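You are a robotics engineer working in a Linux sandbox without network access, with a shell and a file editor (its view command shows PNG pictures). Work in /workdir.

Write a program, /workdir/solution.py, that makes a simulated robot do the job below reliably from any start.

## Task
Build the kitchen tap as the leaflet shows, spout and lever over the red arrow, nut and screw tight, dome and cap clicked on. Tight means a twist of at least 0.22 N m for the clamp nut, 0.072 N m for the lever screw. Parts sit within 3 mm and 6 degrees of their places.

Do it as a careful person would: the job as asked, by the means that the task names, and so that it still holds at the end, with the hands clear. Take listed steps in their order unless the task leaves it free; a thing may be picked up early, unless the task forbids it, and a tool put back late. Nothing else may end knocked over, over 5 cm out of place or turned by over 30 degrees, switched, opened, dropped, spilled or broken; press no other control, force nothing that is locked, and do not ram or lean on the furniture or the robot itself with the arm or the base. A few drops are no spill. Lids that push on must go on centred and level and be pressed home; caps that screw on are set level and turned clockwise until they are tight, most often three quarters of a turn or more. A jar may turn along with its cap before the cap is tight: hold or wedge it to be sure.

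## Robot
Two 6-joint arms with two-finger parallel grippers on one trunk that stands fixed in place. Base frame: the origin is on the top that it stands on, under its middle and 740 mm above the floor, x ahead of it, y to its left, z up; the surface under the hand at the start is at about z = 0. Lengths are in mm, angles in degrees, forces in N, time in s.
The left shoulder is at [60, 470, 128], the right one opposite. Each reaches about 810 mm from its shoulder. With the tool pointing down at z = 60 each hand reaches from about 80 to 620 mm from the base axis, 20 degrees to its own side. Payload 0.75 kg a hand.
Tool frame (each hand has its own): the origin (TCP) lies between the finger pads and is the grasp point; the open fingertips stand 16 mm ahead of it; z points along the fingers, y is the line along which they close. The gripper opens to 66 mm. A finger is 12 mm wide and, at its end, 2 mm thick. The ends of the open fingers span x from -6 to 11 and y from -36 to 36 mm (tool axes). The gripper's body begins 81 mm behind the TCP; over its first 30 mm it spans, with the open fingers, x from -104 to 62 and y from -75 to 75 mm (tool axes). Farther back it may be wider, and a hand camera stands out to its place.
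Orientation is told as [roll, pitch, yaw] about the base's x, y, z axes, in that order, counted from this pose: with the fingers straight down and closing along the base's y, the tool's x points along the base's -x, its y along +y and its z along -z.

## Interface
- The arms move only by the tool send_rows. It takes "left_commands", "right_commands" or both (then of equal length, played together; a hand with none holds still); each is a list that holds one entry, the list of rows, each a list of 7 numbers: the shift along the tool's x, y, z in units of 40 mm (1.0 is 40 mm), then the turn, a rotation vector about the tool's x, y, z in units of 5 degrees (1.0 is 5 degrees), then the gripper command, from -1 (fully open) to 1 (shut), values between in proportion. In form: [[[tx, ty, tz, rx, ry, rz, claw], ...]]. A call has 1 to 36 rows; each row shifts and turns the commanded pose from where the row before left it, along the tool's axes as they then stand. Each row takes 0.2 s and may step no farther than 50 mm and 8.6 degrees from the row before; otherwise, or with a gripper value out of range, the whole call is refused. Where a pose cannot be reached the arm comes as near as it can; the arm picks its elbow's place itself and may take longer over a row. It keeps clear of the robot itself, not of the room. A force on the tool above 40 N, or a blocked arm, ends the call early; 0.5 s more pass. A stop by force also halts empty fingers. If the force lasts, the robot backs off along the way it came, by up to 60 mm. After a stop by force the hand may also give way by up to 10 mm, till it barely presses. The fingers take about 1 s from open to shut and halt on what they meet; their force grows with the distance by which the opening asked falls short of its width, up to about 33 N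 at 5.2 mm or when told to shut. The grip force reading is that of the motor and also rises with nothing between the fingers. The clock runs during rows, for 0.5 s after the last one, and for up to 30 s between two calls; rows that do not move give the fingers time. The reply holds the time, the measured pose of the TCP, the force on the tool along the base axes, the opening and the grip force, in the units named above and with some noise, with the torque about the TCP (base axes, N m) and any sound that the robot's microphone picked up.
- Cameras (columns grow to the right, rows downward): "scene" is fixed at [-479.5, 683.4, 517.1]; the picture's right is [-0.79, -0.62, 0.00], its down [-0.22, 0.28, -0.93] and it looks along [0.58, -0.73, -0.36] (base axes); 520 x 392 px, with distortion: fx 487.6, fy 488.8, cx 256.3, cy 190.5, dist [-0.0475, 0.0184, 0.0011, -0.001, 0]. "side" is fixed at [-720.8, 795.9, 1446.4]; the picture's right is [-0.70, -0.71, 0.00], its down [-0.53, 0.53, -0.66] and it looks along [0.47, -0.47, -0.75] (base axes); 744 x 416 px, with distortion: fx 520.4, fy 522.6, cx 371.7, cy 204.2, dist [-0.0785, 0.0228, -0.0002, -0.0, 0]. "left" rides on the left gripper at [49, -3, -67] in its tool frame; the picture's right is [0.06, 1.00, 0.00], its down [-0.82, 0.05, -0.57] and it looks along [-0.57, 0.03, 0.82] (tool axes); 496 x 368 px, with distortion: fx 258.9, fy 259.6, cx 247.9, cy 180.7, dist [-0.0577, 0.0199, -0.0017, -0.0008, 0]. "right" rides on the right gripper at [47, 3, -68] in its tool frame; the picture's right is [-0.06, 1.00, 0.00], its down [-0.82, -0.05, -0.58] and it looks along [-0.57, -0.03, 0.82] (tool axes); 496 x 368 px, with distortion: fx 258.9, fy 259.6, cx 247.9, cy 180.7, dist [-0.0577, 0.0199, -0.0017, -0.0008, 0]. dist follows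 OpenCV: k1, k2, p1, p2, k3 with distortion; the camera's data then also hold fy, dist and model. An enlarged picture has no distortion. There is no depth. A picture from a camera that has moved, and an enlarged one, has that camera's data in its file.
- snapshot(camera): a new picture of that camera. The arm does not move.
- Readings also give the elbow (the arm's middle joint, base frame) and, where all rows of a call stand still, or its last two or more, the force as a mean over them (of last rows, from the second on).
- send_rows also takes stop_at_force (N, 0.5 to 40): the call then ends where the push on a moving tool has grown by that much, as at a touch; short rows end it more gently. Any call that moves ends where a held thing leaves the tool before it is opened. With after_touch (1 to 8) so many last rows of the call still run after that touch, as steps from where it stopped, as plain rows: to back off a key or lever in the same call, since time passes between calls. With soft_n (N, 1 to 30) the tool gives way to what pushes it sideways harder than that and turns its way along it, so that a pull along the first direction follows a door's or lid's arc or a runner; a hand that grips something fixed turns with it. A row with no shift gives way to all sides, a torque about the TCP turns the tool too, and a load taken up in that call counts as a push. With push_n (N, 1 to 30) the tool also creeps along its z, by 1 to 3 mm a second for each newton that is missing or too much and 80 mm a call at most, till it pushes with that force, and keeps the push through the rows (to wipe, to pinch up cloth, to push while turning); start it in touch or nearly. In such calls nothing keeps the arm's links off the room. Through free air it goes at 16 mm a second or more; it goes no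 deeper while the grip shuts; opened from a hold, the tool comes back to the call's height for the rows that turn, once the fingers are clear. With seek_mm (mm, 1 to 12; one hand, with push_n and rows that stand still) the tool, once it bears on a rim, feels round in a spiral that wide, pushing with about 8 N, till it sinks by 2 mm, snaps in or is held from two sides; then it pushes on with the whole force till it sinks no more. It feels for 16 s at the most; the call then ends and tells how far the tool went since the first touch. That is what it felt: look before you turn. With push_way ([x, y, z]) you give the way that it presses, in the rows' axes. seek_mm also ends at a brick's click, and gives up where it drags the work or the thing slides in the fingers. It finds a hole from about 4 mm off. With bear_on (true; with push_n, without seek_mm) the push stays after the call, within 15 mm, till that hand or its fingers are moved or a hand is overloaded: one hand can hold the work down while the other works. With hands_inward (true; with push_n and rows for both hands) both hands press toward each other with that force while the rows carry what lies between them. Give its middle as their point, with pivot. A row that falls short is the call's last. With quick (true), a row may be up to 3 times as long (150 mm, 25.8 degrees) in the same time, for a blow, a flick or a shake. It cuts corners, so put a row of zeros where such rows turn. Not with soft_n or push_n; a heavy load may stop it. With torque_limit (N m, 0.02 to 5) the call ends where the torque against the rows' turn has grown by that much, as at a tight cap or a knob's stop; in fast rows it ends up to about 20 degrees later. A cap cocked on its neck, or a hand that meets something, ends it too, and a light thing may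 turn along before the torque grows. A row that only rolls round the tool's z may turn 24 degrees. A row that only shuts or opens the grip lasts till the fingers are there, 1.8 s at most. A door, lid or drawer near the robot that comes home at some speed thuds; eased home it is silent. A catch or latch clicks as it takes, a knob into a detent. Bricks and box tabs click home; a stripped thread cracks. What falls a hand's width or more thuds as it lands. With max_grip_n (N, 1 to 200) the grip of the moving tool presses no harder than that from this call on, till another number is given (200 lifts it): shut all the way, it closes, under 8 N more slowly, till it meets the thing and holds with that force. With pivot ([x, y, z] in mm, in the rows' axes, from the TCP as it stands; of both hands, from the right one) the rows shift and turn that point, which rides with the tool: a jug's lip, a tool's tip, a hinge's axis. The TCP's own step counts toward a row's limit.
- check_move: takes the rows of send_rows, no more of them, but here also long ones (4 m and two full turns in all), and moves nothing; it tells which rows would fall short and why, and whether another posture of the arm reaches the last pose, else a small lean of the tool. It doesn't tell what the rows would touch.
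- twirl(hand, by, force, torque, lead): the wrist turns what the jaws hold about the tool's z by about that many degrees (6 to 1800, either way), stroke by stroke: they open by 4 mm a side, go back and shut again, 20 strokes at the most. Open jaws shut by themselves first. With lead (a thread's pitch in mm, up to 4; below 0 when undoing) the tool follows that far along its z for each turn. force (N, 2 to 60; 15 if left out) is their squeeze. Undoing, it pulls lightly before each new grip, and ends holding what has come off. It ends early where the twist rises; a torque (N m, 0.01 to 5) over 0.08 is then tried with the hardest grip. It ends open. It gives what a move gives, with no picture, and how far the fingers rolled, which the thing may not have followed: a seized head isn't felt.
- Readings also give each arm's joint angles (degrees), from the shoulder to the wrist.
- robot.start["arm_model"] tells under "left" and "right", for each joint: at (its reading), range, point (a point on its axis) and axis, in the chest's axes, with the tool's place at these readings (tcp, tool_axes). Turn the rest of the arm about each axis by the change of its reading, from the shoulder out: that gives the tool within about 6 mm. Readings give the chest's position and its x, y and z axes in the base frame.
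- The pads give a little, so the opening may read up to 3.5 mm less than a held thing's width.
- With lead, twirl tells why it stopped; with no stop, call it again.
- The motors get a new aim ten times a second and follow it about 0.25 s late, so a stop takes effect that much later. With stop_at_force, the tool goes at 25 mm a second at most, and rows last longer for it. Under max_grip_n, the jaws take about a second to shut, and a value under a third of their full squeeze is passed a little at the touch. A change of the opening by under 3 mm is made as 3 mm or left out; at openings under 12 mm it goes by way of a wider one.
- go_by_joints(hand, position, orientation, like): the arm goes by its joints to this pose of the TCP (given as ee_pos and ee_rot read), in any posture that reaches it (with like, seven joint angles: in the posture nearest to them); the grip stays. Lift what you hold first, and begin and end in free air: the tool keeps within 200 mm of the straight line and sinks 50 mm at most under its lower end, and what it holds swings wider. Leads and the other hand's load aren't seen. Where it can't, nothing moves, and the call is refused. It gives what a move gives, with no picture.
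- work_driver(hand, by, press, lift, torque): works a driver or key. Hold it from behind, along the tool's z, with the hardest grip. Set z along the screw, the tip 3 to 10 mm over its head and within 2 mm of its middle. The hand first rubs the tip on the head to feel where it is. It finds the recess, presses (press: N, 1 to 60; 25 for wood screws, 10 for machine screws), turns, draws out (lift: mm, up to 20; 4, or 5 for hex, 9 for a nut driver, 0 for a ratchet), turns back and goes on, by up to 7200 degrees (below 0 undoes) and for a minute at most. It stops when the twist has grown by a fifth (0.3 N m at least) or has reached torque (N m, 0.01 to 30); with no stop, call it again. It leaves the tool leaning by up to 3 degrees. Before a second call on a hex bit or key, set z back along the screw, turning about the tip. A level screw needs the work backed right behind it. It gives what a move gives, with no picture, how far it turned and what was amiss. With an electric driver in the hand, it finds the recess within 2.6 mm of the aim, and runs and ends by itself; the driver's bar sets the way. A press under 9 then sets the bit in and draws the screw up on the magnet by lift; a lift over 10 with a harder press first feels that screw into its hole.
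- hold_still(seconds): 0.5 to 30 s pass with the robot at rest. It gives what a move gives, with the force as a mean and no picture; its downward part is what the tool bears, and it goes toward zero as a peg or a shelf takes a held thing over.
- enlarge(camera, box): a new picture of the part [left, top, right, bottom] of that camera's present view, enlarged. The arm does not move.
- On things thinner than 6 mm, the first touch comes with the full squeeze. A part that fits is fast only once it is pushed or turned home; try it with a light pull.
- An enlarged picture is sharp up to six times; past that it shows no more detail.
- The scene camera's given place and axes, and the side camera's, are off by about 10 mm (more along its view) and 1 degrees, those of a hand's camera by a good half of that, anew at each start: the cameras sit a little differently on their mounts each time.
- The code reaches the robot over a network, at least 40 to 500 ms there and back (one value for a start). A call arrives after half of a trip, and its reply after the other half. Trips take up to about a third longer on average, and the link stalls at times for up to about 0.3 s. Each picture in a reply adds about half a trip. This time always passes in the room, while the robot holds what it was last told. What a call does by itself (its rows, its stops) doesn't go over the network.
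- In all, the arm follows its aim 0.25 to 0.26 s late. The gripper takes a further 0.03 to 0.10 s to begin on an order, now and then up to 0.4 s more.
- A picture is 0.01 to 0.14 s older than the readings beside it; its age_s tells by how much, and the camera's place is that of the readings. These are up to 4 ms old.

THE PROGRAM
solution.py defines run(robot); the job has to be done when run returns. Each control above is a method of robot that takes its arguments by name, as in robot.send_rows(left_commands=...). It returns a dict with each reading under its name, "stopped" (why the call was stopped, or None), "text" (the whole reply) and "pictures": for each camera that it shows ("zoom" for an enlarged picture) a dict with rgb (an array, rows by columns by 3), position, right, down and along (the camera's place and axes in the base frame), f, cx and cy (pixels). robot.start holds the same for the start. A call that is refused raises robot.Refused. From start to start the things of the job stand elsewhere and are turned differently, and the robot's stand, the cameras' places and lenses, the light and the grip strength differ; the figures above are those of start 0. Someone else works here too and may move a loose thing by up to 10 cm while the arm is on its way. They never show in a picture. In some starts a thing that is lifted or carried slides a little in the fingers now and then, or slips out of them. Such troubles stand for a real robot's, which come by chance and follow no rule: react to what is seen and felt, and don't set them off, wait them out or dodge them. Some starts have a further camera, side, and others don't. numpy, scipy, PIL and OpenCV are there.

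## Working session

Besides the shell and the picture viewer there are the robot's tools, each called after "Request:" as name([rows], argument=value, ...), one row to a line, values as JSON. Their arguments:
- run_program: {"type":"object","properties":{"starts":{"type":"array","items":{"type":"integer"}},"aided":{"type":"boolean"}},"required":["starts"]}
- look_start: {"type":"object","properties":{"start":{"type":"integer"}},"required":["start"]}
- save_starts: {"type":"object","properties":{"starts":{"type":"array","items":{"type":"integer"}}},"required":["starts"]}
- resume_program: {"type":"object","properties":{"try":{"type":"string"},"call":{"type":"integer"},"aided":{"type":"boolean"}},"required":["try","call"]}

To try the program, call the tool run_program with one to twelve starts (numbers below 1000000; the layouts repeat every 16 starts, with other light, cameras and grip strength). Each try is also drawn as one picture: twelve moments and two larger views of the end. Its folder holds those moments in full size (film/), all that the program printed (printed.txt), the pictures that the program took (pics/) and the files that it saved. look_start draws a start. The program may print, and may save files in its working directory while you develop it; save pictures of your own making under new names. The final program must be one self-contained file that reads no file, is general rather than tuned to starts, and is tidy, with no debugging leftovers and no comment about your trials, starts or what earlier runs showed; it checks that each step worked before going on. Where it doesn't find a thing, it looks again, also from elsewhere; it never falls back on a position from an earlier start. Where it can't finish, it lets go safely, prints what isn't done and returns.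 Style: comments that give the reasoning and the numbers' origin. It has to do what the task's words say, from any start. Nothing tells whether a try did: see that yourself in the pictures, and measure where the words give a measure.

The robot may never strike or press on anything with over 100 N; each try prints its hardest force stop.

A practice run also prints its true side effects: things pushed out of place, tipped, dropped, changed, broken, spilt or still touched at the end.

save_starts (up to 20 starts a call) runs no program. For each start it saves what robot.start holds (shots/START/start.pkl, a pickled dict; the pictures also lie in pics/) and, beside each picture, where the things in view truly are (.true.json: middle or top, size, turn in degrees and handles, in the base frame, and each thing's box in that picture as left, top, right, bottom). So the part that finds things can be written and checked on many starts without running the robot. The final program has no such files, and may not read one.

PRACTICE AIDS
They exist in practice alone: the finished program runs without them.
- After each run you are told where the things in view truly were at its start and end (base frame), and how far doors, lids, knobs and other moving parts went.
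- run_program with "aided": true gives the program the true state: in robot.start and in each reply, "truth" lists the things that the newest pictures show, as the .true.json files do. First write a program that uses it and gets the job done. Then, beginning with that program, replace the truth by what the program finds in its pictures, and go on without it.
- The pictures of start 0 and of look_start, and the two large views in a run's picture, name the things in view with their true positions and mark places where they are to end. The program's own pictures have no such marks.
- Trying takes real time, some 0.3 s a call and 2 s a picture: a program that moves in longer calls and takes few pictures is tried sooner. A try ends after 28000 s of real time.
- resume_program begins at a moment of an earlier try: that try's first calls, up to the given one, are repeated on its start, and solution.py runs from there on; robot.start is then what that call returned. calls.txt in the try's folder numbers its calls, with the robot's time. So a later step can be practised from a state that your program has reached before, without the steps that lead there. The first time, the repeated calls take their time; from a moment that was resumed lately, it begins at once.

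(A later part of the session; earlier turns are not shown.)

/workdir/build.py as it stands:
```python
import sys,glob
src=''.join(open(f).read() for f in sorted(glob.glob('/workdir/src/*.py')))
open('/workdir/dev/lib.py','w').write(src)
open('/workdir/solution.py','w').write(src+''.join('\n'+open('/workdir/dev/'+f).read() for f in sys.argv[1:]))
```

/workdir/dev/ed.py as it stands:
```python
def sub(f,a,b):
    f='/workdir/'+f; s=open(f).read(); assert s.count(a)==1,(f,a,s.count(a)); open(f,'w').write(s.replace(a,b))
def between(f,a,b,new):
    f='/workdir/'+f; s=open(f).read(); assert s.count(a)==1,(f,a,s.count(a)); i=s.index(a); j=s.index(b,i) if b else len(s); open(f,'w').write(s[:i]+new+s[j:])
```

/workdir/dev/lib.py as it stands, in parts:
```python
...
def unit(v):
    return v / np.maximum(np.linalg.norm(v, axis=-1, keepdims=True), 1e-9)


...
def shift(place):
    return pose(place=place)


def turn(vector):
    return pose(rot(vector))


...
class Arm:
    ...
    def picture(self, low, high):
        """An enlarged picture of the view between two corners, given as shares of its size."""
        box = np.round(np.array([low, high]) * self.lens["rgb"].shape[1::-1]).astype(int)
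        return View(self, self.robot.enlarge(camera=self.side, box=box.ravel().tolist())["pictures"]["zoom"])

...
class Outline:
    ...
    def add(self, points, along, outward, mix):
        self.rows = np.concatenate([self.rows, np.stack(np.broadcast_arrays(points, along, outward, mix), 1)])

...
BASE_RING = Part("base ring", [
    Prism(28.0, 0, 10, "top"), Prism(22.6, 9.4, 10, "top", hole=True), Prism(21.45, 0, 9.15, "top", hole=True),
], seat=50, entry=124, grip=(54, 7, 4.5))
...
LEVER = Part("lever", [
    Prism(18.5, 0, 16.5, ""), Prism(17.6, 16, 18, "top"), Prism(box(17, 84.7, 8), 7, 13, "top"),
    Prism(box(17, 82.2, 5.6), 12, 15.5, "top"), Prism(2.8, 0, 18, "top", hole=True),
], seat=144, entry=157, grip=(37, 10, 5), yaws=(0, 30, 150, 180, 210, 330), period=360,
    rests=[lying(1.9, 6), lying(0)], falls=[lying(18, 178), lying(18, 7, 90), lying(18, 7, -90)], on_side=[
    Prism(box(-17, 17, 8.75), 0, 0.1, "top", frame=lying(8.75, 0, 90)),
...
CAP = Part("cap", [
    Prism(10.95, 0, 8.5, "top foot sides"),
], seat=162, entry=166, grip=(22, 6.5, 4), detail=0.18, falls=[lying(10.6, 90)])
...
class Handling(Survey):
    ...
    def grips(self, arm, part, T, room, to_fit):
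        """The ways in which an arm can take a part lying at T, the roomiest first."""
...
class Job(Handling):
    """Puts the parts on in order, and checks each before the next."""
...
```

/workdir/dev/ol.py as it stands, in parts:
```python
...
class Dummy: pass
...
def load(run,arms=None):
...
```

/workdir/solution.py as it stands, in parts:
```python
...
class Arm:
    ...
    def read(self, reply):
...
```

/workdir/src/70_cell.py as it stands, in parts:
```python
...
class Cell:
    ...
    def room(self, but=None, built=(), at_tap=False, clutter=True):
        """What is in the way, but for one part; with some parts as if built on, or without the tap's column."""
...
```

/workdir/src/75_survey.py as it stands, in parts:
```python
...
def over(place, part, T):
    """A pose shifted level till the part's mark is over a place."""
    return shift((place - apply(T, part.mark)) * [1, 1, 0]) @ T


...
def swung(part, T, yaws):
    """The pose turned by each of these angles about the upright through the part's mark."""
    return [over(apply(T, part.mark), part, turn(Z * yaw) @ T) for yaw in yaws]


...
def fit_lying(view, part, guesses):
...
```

```bash
cd /workdir && grep -n "cap" /tmp/smoke/trace.txt | head -20 | cut -c1-170; grep -n "===== cap" -A12 runs/041_start134/trace.txt | cut -c1-170; awk '$1>880 && $1<910' runs/041_start134/trace.txt | grep -E "take|=====" | cut -c1-150; awk 'length>125' solution.py; cat dev/aid.py | head -60
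```

```text
38:  83.5    inspect([330. 178.   0.],cap) #110
69: 106.4   locate(cap) #124
109: 194.6  clear_away(cap) #188
110: 194.6   locate(cap) #188
112: 194.6   bring(cap) #188
113: 194.6    take(left,cap,[ 1.  -3.6 18.3] h105.0 l180.0) #188
115: 196.9     relook(left,cap) #189
116: 196.9      BEST v115 cap Fit([330.  178.   -0.2] h163.0 l0.0 s1.00 n50) mark [330.  178.    8.3] true ([330.0, 178.0, 5.0], 163.0, 0, [0.0, 11.0]) [('cap', 1.0)]
135: 205.9     !! take the cap is not between the fingers
136: 205.9    !! bring the cap is not between the fingers
137: 205.9   !! clear_away the cap is not between the fingers
143: 209.8  clear_away(cap) #201
144: 209.8   locate(cap) #201
147: 211.7     inspect([330. 178.   0.],cap) #207
150: 213.2   bring(cap) #209
151: 213.2    take(left,cap,[ 1.  -3.6 18.3] h105.0 l180.0) #209
153: 214.9     relook(left,cap) #210
154: 214.9      BEST v122 cap Fit([330.  178.   -0.2] h163.0 l0.0 s1.00 n50) mark [330.  178.    8.3] true ([330.0, 178.0, 5.0], 163.0, 0, [0.0, 11.0]) [('cap', 1.0)]
173: 223.9     !! take the cap is not between the fingers
174: 223.9    !! bring the cap is not between the fingers
1134:1418.2  ===== cap ([206.0, 160.0, 5.0], -2.0, 0, [0.0, 11.0]) #1216
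1135-1418.2  locate(cap) #1216
1136-1418.2  locate -> True
1137-1418.2  take(left,cap,[ 0.   3.7 18.3] h-90.0 l180.0) #1216
1138-1421.5   relook(left,cap) #1217
1139-1421.5    BEST v180 cap Fit([199.9 160.2   0.1] h-165.0 l0.1 s0.95 n52) mark [199.9 160.2   8.6] true ([206.0, 160.0, 5.0], -2.0, 0, [0.0, 11.0]) [('cap', 0.95)]
1140-1423.7   . [ -1.1   3.9 -40.7] [ 2.   1.  -0.6] got [ -2.1   2.7 -40.2] at [199.2 158.   24.5] F [ 0. -1.  3.] M [0.11 0.09 0.03] w 38.0
1141-1424.6   . [ 0.6  1.7 -8.6] [ 0.5  0.1 -0. ] got [-0.6  2.2 -9.5] at [198.6 160.2  15. ] F [-2.  2.  1.] M [-0.08  0.02  0.03] w 38.0
1142-1425.4   . [ 0.7 -0.  -0.7] [ 0.2  0.  -0. ] got [-0.3  2.  -2.2] at [198.3 162.2  12.8] F [-3.  4.  1.] M [-0.13  0.    0.06] w 38.0
1143-1426.2   . [ 0.9 -1.1  0. ] [-0.1 -0.1 -0. ] got [ 0.4  0.2 -1.3] at [198.7 162.3  11.6] F [-1.  5.  1.] M [-0.06  0.01  0.03] w 38.0
1144-1426.9   . [ 0.7 -1.2  0. ] [-0.2 -0.1 -0.1] got [ 1.4 -0.8  0.2] at [200.  161.6  11.7] F [-1.  4.  2.] M [ 0.16  0.04 -0.01] w 38.0
1145-1427.7   . [-0.1 -0.8  0. ] [-0.1 -0.1  0.3] got [ 0.1 -0.4 -0. ] at [200.2 161.2  11.7] F [-2.  3.  0.] M [ 0.17  0.05 -0.04] w 38.0
1146-1427.7   settle True 6 [-0.2 -1.   0.9] [-0.1 -0.1  0.4]
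 883.5  ===== lever ([90.0, -310.0, 7.0], 116.0, 6, [-7.0, 22.0]) #695
 883.5   take(right,lever,[ 3.2 -1.9 20.8] h150.0 l180.0) #695
                details += [arm.picture(corner, np.add(corner, 0.46)) for corner in itertools.product((0.07, 0.47), (0, 0.4))]
        return fit_lying(view, part, [T for rest in rests for T in swung(part, over(place, part, shift(place) @ rest), yaws)])
NAMES = {'base ring': (BASE_RING, (0, 0, 5)), 'tap spout': (SPOUT, (83, 0, 42.5)), 'slip ring': (SLIP_RING, (0, 0, 2.7)), 'tap cartridge': (CARTRIDGE, (-1.5, 0, 33)),
         'clamp nut': (NUT, (0, 0, 7)), 'dome cover': (DOME, (0, 0, 12.3)), 'tap lever': (LEVER, (33, 0, 9)), 'lever screw': (SCREW, (0, 0, -5)), 'lever cap': (CAP, (0, 0, 5.2))}
def true_pose(t): return shift(t['centre']) @ turn(Z * (t['yaw'] + 180)) @ turn(Y * t['tilt']) @ shift(-np.array(NAMES[t['name']][1], float))
def refresh(c):
    c.robot.snapshot(camera='scene'); D.views.append(dict(side='scene', clock=D.clock))
    for n, (p, _) in NAMES.items():
        if p not in c.fitted and n in D.truth: c.places[p] = true_pose(D.truth[n])
def tr(part):
    t = [D.truth.get(n) for n, (p, _) in NAMES.items() if p is part][0]
    return t and (t['centre'], wrap(t['yaw'] + 180), t['tilt'], t['foot_top_z'])
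def aided_survey(c):
    for n, (p, _) in NAMES.items():
        if n in D.truth: c.places[p] = true_pose(D.truth[n])
    d = np.array(D.truth['cross screwdriver']['centre']) * [1, 1, 0]; t = D.truth['leaflet']; s = c.stand[:3, 3]
    leaf = grid(np.arange(-210, 211, 8), 0, np.arange(0, 266, 8)); leaf[:, 1] = -97 + leaf[:, 2] * 0.5
    c.clutter = np.vstack([apply(shift(np.array(t['centre']) * [1, 1, 0]) @ turn(Z * t['yaw']), leaf), Prism(20, 0, 212, '').skin() + d, Prism(box(-22, 22, 45), 0, 70, '').skin() + d,
        Prism(box(-22, 22, 45), 0, 25, '').skin() + d + [0, 45, 0], Prism(box(-20, 20, 20), 0, 52, '').skin() + s + [65, 350, 0], Prism(box(-14, 14, 28), 0, 10, '').skin() + s + [-60, 260, 0]])
def peek(c, point=None, r=70):
    """the fixed scene camera, enlarged on the tap"""
    p = c.robot.start['pictures']['scene']; d = (apply(c.stand, Z * 130) if point is None else point) - p['position']; z = d @ p['along']
    u = np.array([p['cx'] + p['f'] * (d @ p['right']) / z, p['cy'] + p['f'] * (d @ p['down']) / z]); h = max(r * p['f'] / z, 33) * np.array([1.33, 1]); S = np.array(p['rgb'].shape[1::-1])
    u = np.clip(u, h, S - h); c.robot.enlarge(camera='scene', box=[int(v) for v in (*(u - h), *(u + h))]); D.views.append(dict(side='scene', clock=D.clock)); log('peek', len(D.views) - 1)
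def quick_scan():
    def scan(self, arm, spots):
        for spot in spots:
            self.travel(arm, next(self.clear_viewpoints(arm, np.r_[spot, 0], (365, 400), (24, 16)))); self.overviews.append(arm.picture((0, 0), (1, 1)))
    Cell.scan = scan
```

```bash
cd /workdir && python3 - <<'EOF'
import sys; sys.path.insert(0,'/workdir/dev')
from ed import *
sub('src/70_cell.py','''                details += [arm.picture(corner, np.add(corner, 0.46)) for corner in itertools.product((0.07, 0.47), (0, 0.4))]
''','''                corners = itertools.product((0.07, 0.47), (0, 0.4))
                details += [arm.picture(corner, np.add(corner, 0.46)) for corner in corners]
''')
sub('src/75_survey.py','''        return fit_lying(view, part, [T for rest in rests for T in swung(part, over(place, part, shift(place) @ rest), yaws)])
''','''        poses = [over(place, part, shift(place) @ rest) for rest in rests]
        return fit_lying(view, part, [guess for T in poses for guess in swung(part, T, yaws)])
''')
EOF
python3 build.py; cat > dev/t29.py <<'EOF'
from ol import *
rb=Dummy(); rb.start=pickle.load(open('/workdir/shots/0/start.pkl','rb'))
c=Job(rb); c.clutter=np.zeros((1,3))+900
for part,xy,yaw,side in ((LEVER,(90,-310),116,1),(LEVER,(49,-270),80,1),(LEVER,(94,-293),-21,1),(CAP,(218,-428),0,1),(BASE_RING,(185,371),0,0)):
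    arm=c.arms[side]; T=shift(np.r_[xy,0])@turn(Z*yaw)@shift(-X*33*(part is LEVER))@part.rests[0]
    d=unit((T[:3,3]-arm.chain.shoulder)*[1,1,0])
    print(part.name,round(math.hypot(*(T[:3,3]-arm.chain.shoulder)[:2])),[(len(c.grips(arm,part,shift(d*e)@T,c.room(),False)),len(c.grips(arm,part,shift(d*e)@T,c.room(),True))) for e in (-20,-12,-6,0,6)])
EOF
export OMP_NUM_THREADS=1; python3 dev/t29.py
```

```text
lever 138 [(1, 0), (1, 0), (2, 0), (2, 0), (3, 1)]
lever 168 [(8, 2), (12, 2), (17, 3), (17, 3), (19, 4)]
lever 189 [(5, 1), (7, 2), (11, 2), (20, 5), (29, 6)]
cap 163 [(11, 1), (17, 3), (25, 5), (29, 5), (42, 7)]
base ring 160 [(10, 2), (13, 2), (21, 4), (25, 4), (36, 6)]
```

```bash
cd /workdir && python3 build.py && python3 -c "import ast;ast.parse(open('solution.py').read())" && md5sum solution.py && cp solution.py dev/clean_v1.py.txt
```

```text
749d9100b5cd091c82f118cd95fc3fab  solution.py
```

Request:
run_program(starts=[140,141,142,144,145,146,147,149,151,153])

```text
start 140: the program ran to its end; ended at 1533 s after 1266 calls; force stops 0; side effects: none; picture: runs/043_start140/film.png
truly, at the start (base frame, mm): base ring middle [155.0, 192.0, 5.0], turned 0.0 degrees; tap spout middle [340.0, 263.0, 43.0], turned -90.0 degrees; slip ring middle [215.0, 270.0, 15.0], turned -90.0 degrees; tap cartridge middle [426.0, 117.0, 33.0], turned 22.0 degrees; tap lever middle [397.0, -16.0, 7.0], turned 29.0 degrees; clamp nut middle [366.0, -356.0, 7.0], turned -152.0 degrees; dome cover middle [217.0, -118.0, 12.0], turned 3.0 degrees; lever screw middle [195.0, -7.0, 3.0], turned 70.0 degrees; lever cap middle [345.0, -255.0, 5.0], turned -147.0 degrees; cross screwdriver middle [409.0, -235.0, 106.0], turned 92.0 degrees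; leaflet middle [597.0, 130.0, 133.0], turned -83.0 degrees
truly, at the end (base frame, mm): base ring middle [280.0, 10.0, 55.0], turned -120.0 degrees; tap spout middle [278.0, 94.0, 101.0], turned -89.0 degrees; slip ring middle [280.0, 11.0, 109.0], turned 92.0 degrees; tap cartridge middle [280.0, 9.0, 124.0], turned -92.0 degrees; tap lever middle [281.0, 44.0, 153.0], turned -91.0 degrees; clamp nut middle [280.0, 10.0, 122.0], turned -13.0 degrees; dome cover middle [280.0, 10.0, 124.0], turned 30.0 degrees; lever cap middle [280.0, 11.0, 167.0], turned 141.0 degrees; cross screwdriver middle [409.0, -235.0, 106.0], turned 92.0 degrees
The tap is built; the clamp nut bore 0.343 N m and the screw bore 0.093 N m.

start 141: the program ran to its end; ended at 1857 s after 1382 calls; force stops 0; side effects: none; picture: runs/043_start141/film.png
truly, at the start (base frame, mm): base ring middle [297.0, 250.0, 5.0], turned 124.0 degrees; tap spout middle [400.0, 134.0, 28.0], turned 97.0 degrees; slip ring middle [215.0, 270.0, 15.0], turned -90.0 degrees; tap cartridge middle [483.0, -234.0, 33.0], turned 167.0 degrees; tap lever middle [298.0, -121.0, 9.0], turned 133.0 degrees; clamp nut middle [513.0, -104.0, 7.0], turned -47.0 degrees; dome cover middle [168.0, -186.0, 12.0], turned 150.0 degrees; lever screw middle [190.0, 36.0, 3.0], turned -28.0 degrees; lever cap middle [224.0, -369.0, 5.0], turned -132.0 degrees; cross screwdriver middle [409.0, -235.0, 106.0], turned 92.0 degrees; leaflet middle [580.0, 179.0, 133.0], turned -97.0 degrees
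truly, at the end (base frame, mm): base ring middle [280.0, 9.0, 55.0], turned -46.0 degrees; tap spout middle [280.0, 94.0, 101.0], turned -90.0 degrees; slip ring middle [279.0, 10.0, 109.0], turned 105.0 degrees; tap cartridge middle [280.0, 9.0, 124.0], turned -90.0 degrees; tap lever middle [280.0, 44.0, 153.0], turned -90.0 degrees; clamp nut middle [280.0, 10.0, 122.0], turned 19.0 degrees; dome cover middle [280.0, 10.0, 124.0], turned 104.0 degrees; lever screw middle [280.0, 10.0, 157.0], turned -133.0 degrees; lever cap middle [280.0, 10.0, 167.0], turned -65.0 degrees; cross screwdriver middle [409.0, -235.0, 106.0], turned 92.0 degrees; leaflet middle [580.0, 179.0, 133.0], turned -97.0 degrees
The tap is built; the clamp nut bore 0.334 N m and the screw bore 0.089 N m.

start 142: the program ran to its end; ended at 1817 s after 1230 calls; force stops 1, the hardest at 40 N; side effects: none; picture: runs/043_start142/film.png
truly, at the start (base frame, mm): base ring middle [154.0, 236.0, 5.0], turned -32.0 degrees; tap spout middle [400.0, 182.0, 28.0], turned 83.0 degrees; slip ring middle [215.0, 270.0, 15.0], turned -90.0 degrees; tap cartridge middle [166.0, -90.0, 33.0], turned 78.0 degrees; tap lever middle [317.0, -387.0, 7.0], turned 74.0 degrees; clamp nut middle [360.0, 25.0, 7.0], turned -128.0 degrees; dome cover middle [246.0, -144.0, 12.0], turned -114.0 degrees; lever screw middle [469.0, -14.0, 3.0], turned 173.0 degrees; lever cap middle [402.0, -53.0, 5.0], turned -5.0 degrees; cross screwdriver middle [409.0, -235.0, 106.0], turned 92.0 degrees; leaflet middle [604.0, 62.0, 133.0], turned -93.0 degrees
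truly, at the end (base frame, mm): base ring middle [280.0, 10.0, 55.0], turned -141.0 degrees; tap spout middle [280.0, 94.0, 101.0], turned -90.0 degrees; slip ring middle [280.0, 11.0, 109.0], turned -44.0 degrees; tap cartridge middle [280.0, 9.0, 124.0], turned -91.0 degrees; tap lever middle [281.0, 44.0, 153.0], turned -91.0 degrees; clamp nut middle [280.0, 10.0, 122.0], turned 108.0 degrees; dome cover middle [280.0, 10.0, 124.0], turned 2.0 degrees; lever screw middle [280.0, 10.0, 157.0], turned 171.0 degrees; lever cap middle [280.0, 11.0, 167.0], turned 132.0 degrees; cross screwdriver middle [409.0, -235.0, 106.0], turned 92.0 degrees
The tap is built; the clamp nut bore 0.330 N m and the screw bore 0.096 N m.

start 144: the program ran to its end; ended at 1604 s after 1089 calls; force stops 0; side effects: none; picture: runs/043_start144/film.png
truly, at the start (base frame, mm): base ring middle [141.0, 1.0, 5.0], turned -170.0 degrees; tap spout middle [290.0, 313.0, 43.0], turned -90.0 degrees; slip ring middle [165.0, 322.0, 15.0], turned -89.0 degrees; tap cartridge middle [228.0, -172.0, 33.0], turned -131.0 degrees; tap lever middle [315.0, -24.0, 7.0], turned -67.0 degrees; clamp nut middle [339.0, 98.0, 7.0], turned 77.0 degrees; dome cover middle [39.0, -275.0, 12.0], turned 120.0 degrees; lever screw middle [152.0, 98.0, 4.0], turned -6.0 degrees; lever cap middle [241.0, -255.0, 5.0], turned 145.0 degrees; cross screwdriver middle [359.0, -185.0, 106.0], turned 92.0 degrees; leaflet middle [508.0, 69.0, 133.0], turned -84.0 degrees
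truly, at the end (base frame, mm): base ring middle [230.0, 60.0, 55.0], turned 41.0 degrees; tap spout middle [230.0, 144.0, 101.0], turned -90.0 degrees; slip ring middle [230.0, 61.0, 109.0], turned -59.0 degrees; tap cartridge middle [230.0, 58.0, 124.0], turned -91.0 degrees; tap lever middle [231.0, 94.0, 153.0], turned -92.0 degrees; clamp nut middle [230.0, 60.0, 122.0], turned 17.0 degrees; dome cover middle [230.0, 60.0, 124.0], turned 152.0 degrees; lever screw middle [230.0, 60.0, 157.0], turned 62.0 degrees; lever cap middle [230.0, 60.0, 167.0], turned 143.0 degrees; cross screwdriver middle [359.0, -185.0, 106.0], turned 92.0 degrees
The tap is built; the clamp nut bore 0.329 N m and the screw bore 0.093 N m.

start 145: the program ran to its end; ended at 1554 s after 1187 calls; force stops 0; side effects: none; picture: runs/043_start145/film.png
truly, at the start (base frame, mm): base ring middle [449.0, 60.0, 5.0], turned -21.0 degrees; tap spout middle [414.0, 252.0, 28.0], turned 42.0 degrees; slip ring middle [265.0, 320.0, 15.0], turned -90.0 degrees; tap cartridge middle [244.0, -265.0, 33.0], turned 59.0 degrees; tap lever middle [430.0, -74.0, 7.0], turned 36.0 degrees; clamp nut middle [355.0, -299.0, 7.0], turned -101.0 degrees; dome cover middle [86.0, -201.0, 12.0], turned 132.0 degrees; lever screw middle [198.0, -181.0, 3.0], turned -96.0 degrees; lever cap middle [319.0, -86.0, 5.0], turned -43.0 degrees; cross screwdriver middle [459.0, -184.0, 106.0], turned 92.0 degrees; leaflet middle [651.0, 108.0, 133.0], turned -91.0 degrees
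truly, at the end (base frame, mm): base ring middle [329.0, 60.0, 55.0], turned -56.0 degrees; tap spout middle [330.0, 144.0, 101.0], turned -90.0 degrees; slip ring middle [330.0, 61.0, 109.0], turned -39.0 degrees; tap cartridge middle [330.0, 59.0, 124.0], turned -93.0 degrees; tap lever middle [329.0, 93.0, 153.0], turned -89.0 degrees; clamp nut middle [330.0, 60.0, 122.0], turned -104.0 degrees; dome cover middle [330.0, 60.0, 124.0], turned 148.0 degrees; lever screw middle [330.0, 60.0, 157.0], turned -158.0 degrees; lever cap middle [330.0, 60.0, 167.0], turned -65.0 degrees; cross screwdriver middle [459.0, -184.0, 106.0], turned 92.0 degrees
The tap is built; the clamp nut bore 0.399 N m and the screw bore 0.092 N m.

start 146: the program ran to its end; ended at 1842 s after 1194 calls; force stops 0; side effects: none; picture: runs/043_start146/film.png
truly, at the start (base frame, mm): base ring middle [159.0, 105.0, 5.0], turned 6.0 degrees; tap spout middle [444.0, 126.0, 28.0], turned -96.0 degrees; slip ring middle [265.0, 320.0, 15.0], turned -90.0 degrees; tap cartridge middle [409.0, -65.0, 33.0], turned 70.0 degrees; tap lever middle [295.0, -122.0, 7.0], turned 66.0 degrees; clamp nut middle [383.0, -225.0, 7.0], turned 61.0 degrees; dome cover middle [211.0, -181.0, 12.0], turned -175.0 degrees; lever screw middle [300.0, 176.0, 4.0], turned 25.0 degrees; lever cap middle [455.0, -282.0, 5.0], turned 128.0 degrees; cross screwdriver middle [459.0, -185.0, 106.0], turned 92.0 degrees; leaflet middle [625.0, 129.0, 133.0], turned -84.0 degrees
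truly, at the end (base frame, mm): base ring middle [330.0, 60.0, 55.0], turned 6.0 degrees; tap spout middle [329.0, 144.0, 101.0], turned -89.0 degrees; slip ring middle [330.0, 61.0, 109.0], turned -120.0 degrees; tap cartridge middle [330.0, 58.0, 124.0], turned -93.0 degrees; tap lever middle [329.0, 93.0, 153.0], turned -88.0 degrees; clamp nut middle [330.0, 60.0, 122.0], turned -104.0 degrees; dome cover middle [330.0, 60.0, 124.0], turned -171.0 degrees; lever screw middle [330.0, 60.0, 157.0], turned 175.0 degrees; lever cap middle [330.0, 60.0, 167.0], turned 158.0 degrees; cross screwdriver middle [459.0, -185.0, 106.0], turned 92.0 degrees
The tap is built; the clamp nut bore 0.371 N m and the screw bore 0.095 N m.

start 147: the program ran to its end; ended at 1674 s after 1136 calls; force stops 0; side effects: none; picture: runs/043_start147/film.png
truly, at the start (base frame, mm): base ring middle [215.0, -121.0, 5.0], turned -74.0 degrees; tap spout middle [373.0, 119.0, 28.0], turned 158.0 degrees; slip ring middle [215.0, 270.0, 15.0], turned -90.0 degrees; tap cartridge middle [496.0, -186.0, 33.0], turned -129.0 degrees; tap lever middle [361.0, -100.0, 7.0], turned -176.0 degrees; clamp nut middle [261.0, -264.0, 7.0], turned -49.0 degrees; dome cover middle [160.0, -267.0, 12.0], turned 29.0 degrees; lever screw middle [459.0, -76.0, 3.0], turned -22.0 degrees; lever cap middle [173.0, -32.0, 5.0], turned -104.0 degrees; cross screwdriver middle [409.0, -234.0, 106.0], turned 92.0 degrees; leaflet middle [606.0, 102.0, 133.0], turned -91.0 degrees
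truly, at the end (base frame, mm): base ring middle [279.0, 10.0, 55.0], turned 107.0 degrees; tap spout middle [279.0, 94.0, 101.0], turned -89.0 degrees; slip ring middle [280.0, 11.0, 109.0], turned 119.0 degrees; tap cartridge middle [280.0, 9.0, 124.0], turned -91.0 degrees; tap lever middle [280.0, 44.0, 153.0], turned -91.0 degrees; clamp nut middle [280.0, 10.0, 122.0], turned -14.0 degrees; dome cover middle [280.0, 10.0, 124.0], turned 179.0 degrees; lever cap middle [280.0, 11.0, 167.0], turned -1.0 degrees; cross screwdriver middle [409.0, -234.0, 106.0], turned 92.0 degrees
The tap is built; the clamp nut bore 0.433 N m and the screw bore 0.098 N m.

start 149: the program ran to its end; ended at 1852 s after 1467 calls; force stops 0; side effects: none; picture: runs/043_start149/film.png
truly, at the start (base frame, mm): base ring middle [145.0, 248.0, 5.0], turned -130.0 degrees; tap spout middle [409.0, 275.0, 43.0], turned -77.0 degrees; slip ring middle [265.0, 270.0, 15.0], turned -90.0 degrees; tap cartridge middle [255.0, -250.0, 33.0], turned -59.0 degrees; tap lever middle [383.0, -240.0, 7.0], turned 83.0 degrees; clamp nut middle [446.0, -4.0, 7.0], turned 159.0 degrees; dome cover middle [195.0, -57.0, 12.0], turned 98.0 degrees; lever screw middle [237.0, -166.0, 3.0], turned 173.0 degrees; lever cap middle [204.0, -339.0, 5.0], turned -2.0 degrees; cross screwdriver middle [459.0, -234.0, 106.0], turned 92.0 degrees; leaflet middle [638.0, 114.0, 133.0], turned -97.0 degrees
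truly, at the end (base frame, mm): base ring middle [329.0, 10.0, 55.0], turned 92.0 degrees; tap spout middle [329.0, 94.0, 101.0], turned -89.0 degrees; slip ring middle [330.0, 11.0, 109.0], turned 119.0 degrees; tap cartridge middle [330.0, 9.0, 124.0], turned -91.0 degrees; tap lever middle [330.0, 44.0, 153.0], turned -91.0 degrees; clamp nut middle [330.0, 10.0, 122.0], turned -101.0 degrees; dome cover middle [330.0, 10.0, 124.0], turned 55.0 degrees; lever screw middle [330.0, 10.0, 157.0], turned -172.0 degrees; lever cap middle [330.0, 11.0, 167.0], turned -76.0 degrees; cross screwdriver middle [459.0, -234.0, 106.0], turned 92.0 degrees
The tap is built; the clamp nut bore 0.382 N m and the screw bore 0.092 N m.

start 151: the program ran to its end; ended at 1366 s after 1020 calls; force stops 0; side effects: none; picture: runs/043_start151/film.png
truly, at the start (base frame, mm): base ring middle [422.0, 100.0, 5.0], turned 107.0 degrees; tap spout middle [340.0, 263.0, 43.0], turned -90.0 degrees; slip ring middle [215.0, 270.0, 15.0], turned -90.0 degrees; tap cartridge middle [117.0, -25.0, 33.0], turned -177.0 degrees; tap lever middle [497.0, -147.0, 7.0], turned 73.0 degrees; clamp nut middle [276.0, -248.0, 7.0], turned 71.0 degrees; dome cover middle [146.0, -238.0, 12.0], turned -166.0 degrees; lever screw middle [429.0, -336.0, 3.0], turned 94.0 degrees; lever cap middle [399.0, -21.0, 5.0], turned 118.0 degrees; cross screwdriver middle [409.0, -234.0, 106.0], turned 92.0 degrees; leaflet middle [588.0, 155.0, 133.0], turned -86.0 degrees
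truly, at the end (base frame, mm): base ring middle [280.0, 10.0, 55.0], turned -40.0 degrees; tap spout middle [280.0, 94.0, 101.0], turned -90.0 degrees; slip ring middle [280.0, 11.0, 109.0], turned 120.0 degrees; tap cartridge middle [280.0, 9.0, 124.0], turned -90.0 degrees; tap lever middle [278.0, 44.0, 153.0], turned -86.0 degrees; clamp nut middle [280.0, 10.0, 122.0], turned 68.0 degrees; dome cover middle [280.0, 10.0, 124.0], turned -71.0 degrees; lever cap middle [280.0, 10.0, 167.0], turned -63.0 degrees; cross screwdriver middle [409.0, -234.0, 106.0], turned 92.0 degrees
The tap is built; the clamp nut bore 0.426 N m and the screw bore 0.110 N m.

start 153: the program ran to its end; ended at 1732 s after 1244 calls; force stops 0; side effects: none; picture: runs/043_start153/film.png
truly, at the start (base frame, mm): base ring middle [292.0, 344.0, 5.0], turned -173.0 degrees; tap spout middle [343.0, 174.0, 28.0], turned 99.0 degrees; slip ring middle [210.0, 318.0, 15.0], turned -96.0 degrees; tap cartridge middle [132.0, 116.0, 33.0], turned 13.0 degrees; tap lever middle [260.0, -263.0, 7.0], turned 161.0 degrees; clamp nut middle [175.0, -65.0, 7.0], turned -102.0 degrees; dome cover middle [155.0, -220.0, 12.0], turned 180.0 degrees; lever screw middle [113.0, 9.0, 3.0], turned -95.0 degrees; lever cap middle [493.0, -64.0, 5.0], turned -9.0 degrees; cross screwdriver middle [409.0, -185.0, 106.0], turned 92.0 degrees; leaflet middle [550.0, 299.0, 133.0], turned -81.0 degrees
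truly, at the end (base frame, mm): base ring middle [280.0, 60.0, 55.0], turned 132.0 degrees; tap spout middle [279.0, 144.0, 101.0], turned -89.0 degrees; slip ring middle [280.0, 61.0, 109.0], turned -52.0 degrees; tap cartridge middle [280.0, 58.0, 124.0], turned -92.0 degrees; tap lever middle [281.0, 94.0, 153.0], turned -92.0 degrees; clamp nut middle [280.0, 60.0, 122.0], turned -27.0 degrees; dome cover middle [280.0, 60.0, 124.0], turned 60.0 degrees; lever cap middle [280.0, 60.0, 167.0], turned 18.0 degrees; cross screwdriver middle [409.0, -185.0, 106.0], turned 92.0 degrees; leaflet middle [550.0, 299.0, 133.0], turned -81.0 degrees
The tap is built; the clamp nut bore 0.329 N m and the screw bore 0.096 N m.
```

```bash
cd /workdir; md5sum solution.py; ls runs/043_start142 runs/043_start142/film; ls runs/043_start142/pics | wc -l; head -5 runs/043_start142/calls.txt; cat runs/043_start142/printed.txt; for d in runs/043_*; do echo -n "$d: "; awk '{print $4}' $d/calls.txt | sort | uniq -c | tr '\n' ' '; awk 'NF>4' $d/calls.txt | wc -l; done
```

```text
749d9100b5cd091c82f118cd95fc3fab  solution.py
runs/043_start142:
calls.txt
film
film.png
pics
printed.txt
solution.py

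runs/043_start142/film:
00_0s.png
01_47s.png
02_97s.png
03_154s.png
04_266s.png
05_416s.png
06_641s.png
07_836s.png
08_1034s.png
09_1208s.png
10_1487s.png
11_1817s.png
368
1 0.9 s go_by_joints
2 3.4 s send_rows
3 4.5 s go_by_joints
4 7.3 s send_rows
5 7.6 s enlarge
The tap is built; the clamp nut bore 0.330 N m and the screw bore 0.096 N m.
runs/043_start140:     170 enlarge      16 go_by_joints    1080 send_rows 0
runs/043_start141:     191 enlarge      18 go_by_joints    1173 send_rows 0
runs/043_start142:     180 enlarge      16 go_by_joints    1034 send_rows 0
runs/043_start144:     182 enlarge      14 go_by_joints     893 send_rows 0
runs/043_start145:     170 enlarge      18 go_by_joints     999 send_rows 0
runs/043_start146:     190 enlarge      18 go_by_joints     986 send_rows 0
runs/043_start147:     176 enlarge      18 go_by_joints     942 send_rows 0
runs/043_start149:     190 enlarge      14 go_by_joints    1263 send_rows 0
runs/043_start151:     165 enlarge      14 go_by_joints     841 send_rows 0
runs/043_start153:     182 enlarge      14 go_by_joints    1048 send_rows 0
```

View /workdir/runs/043_start142/film.png

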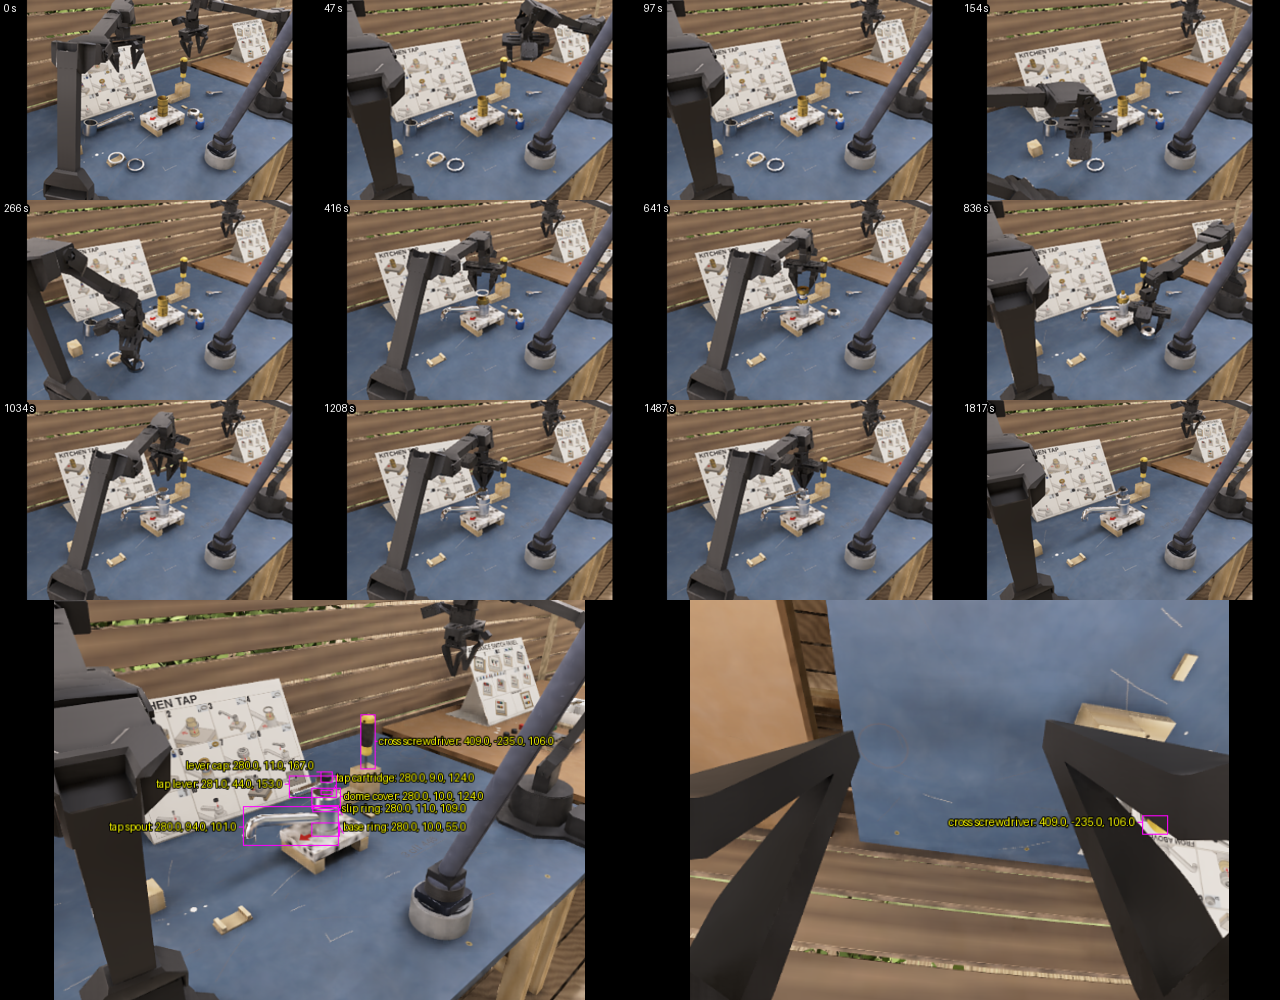

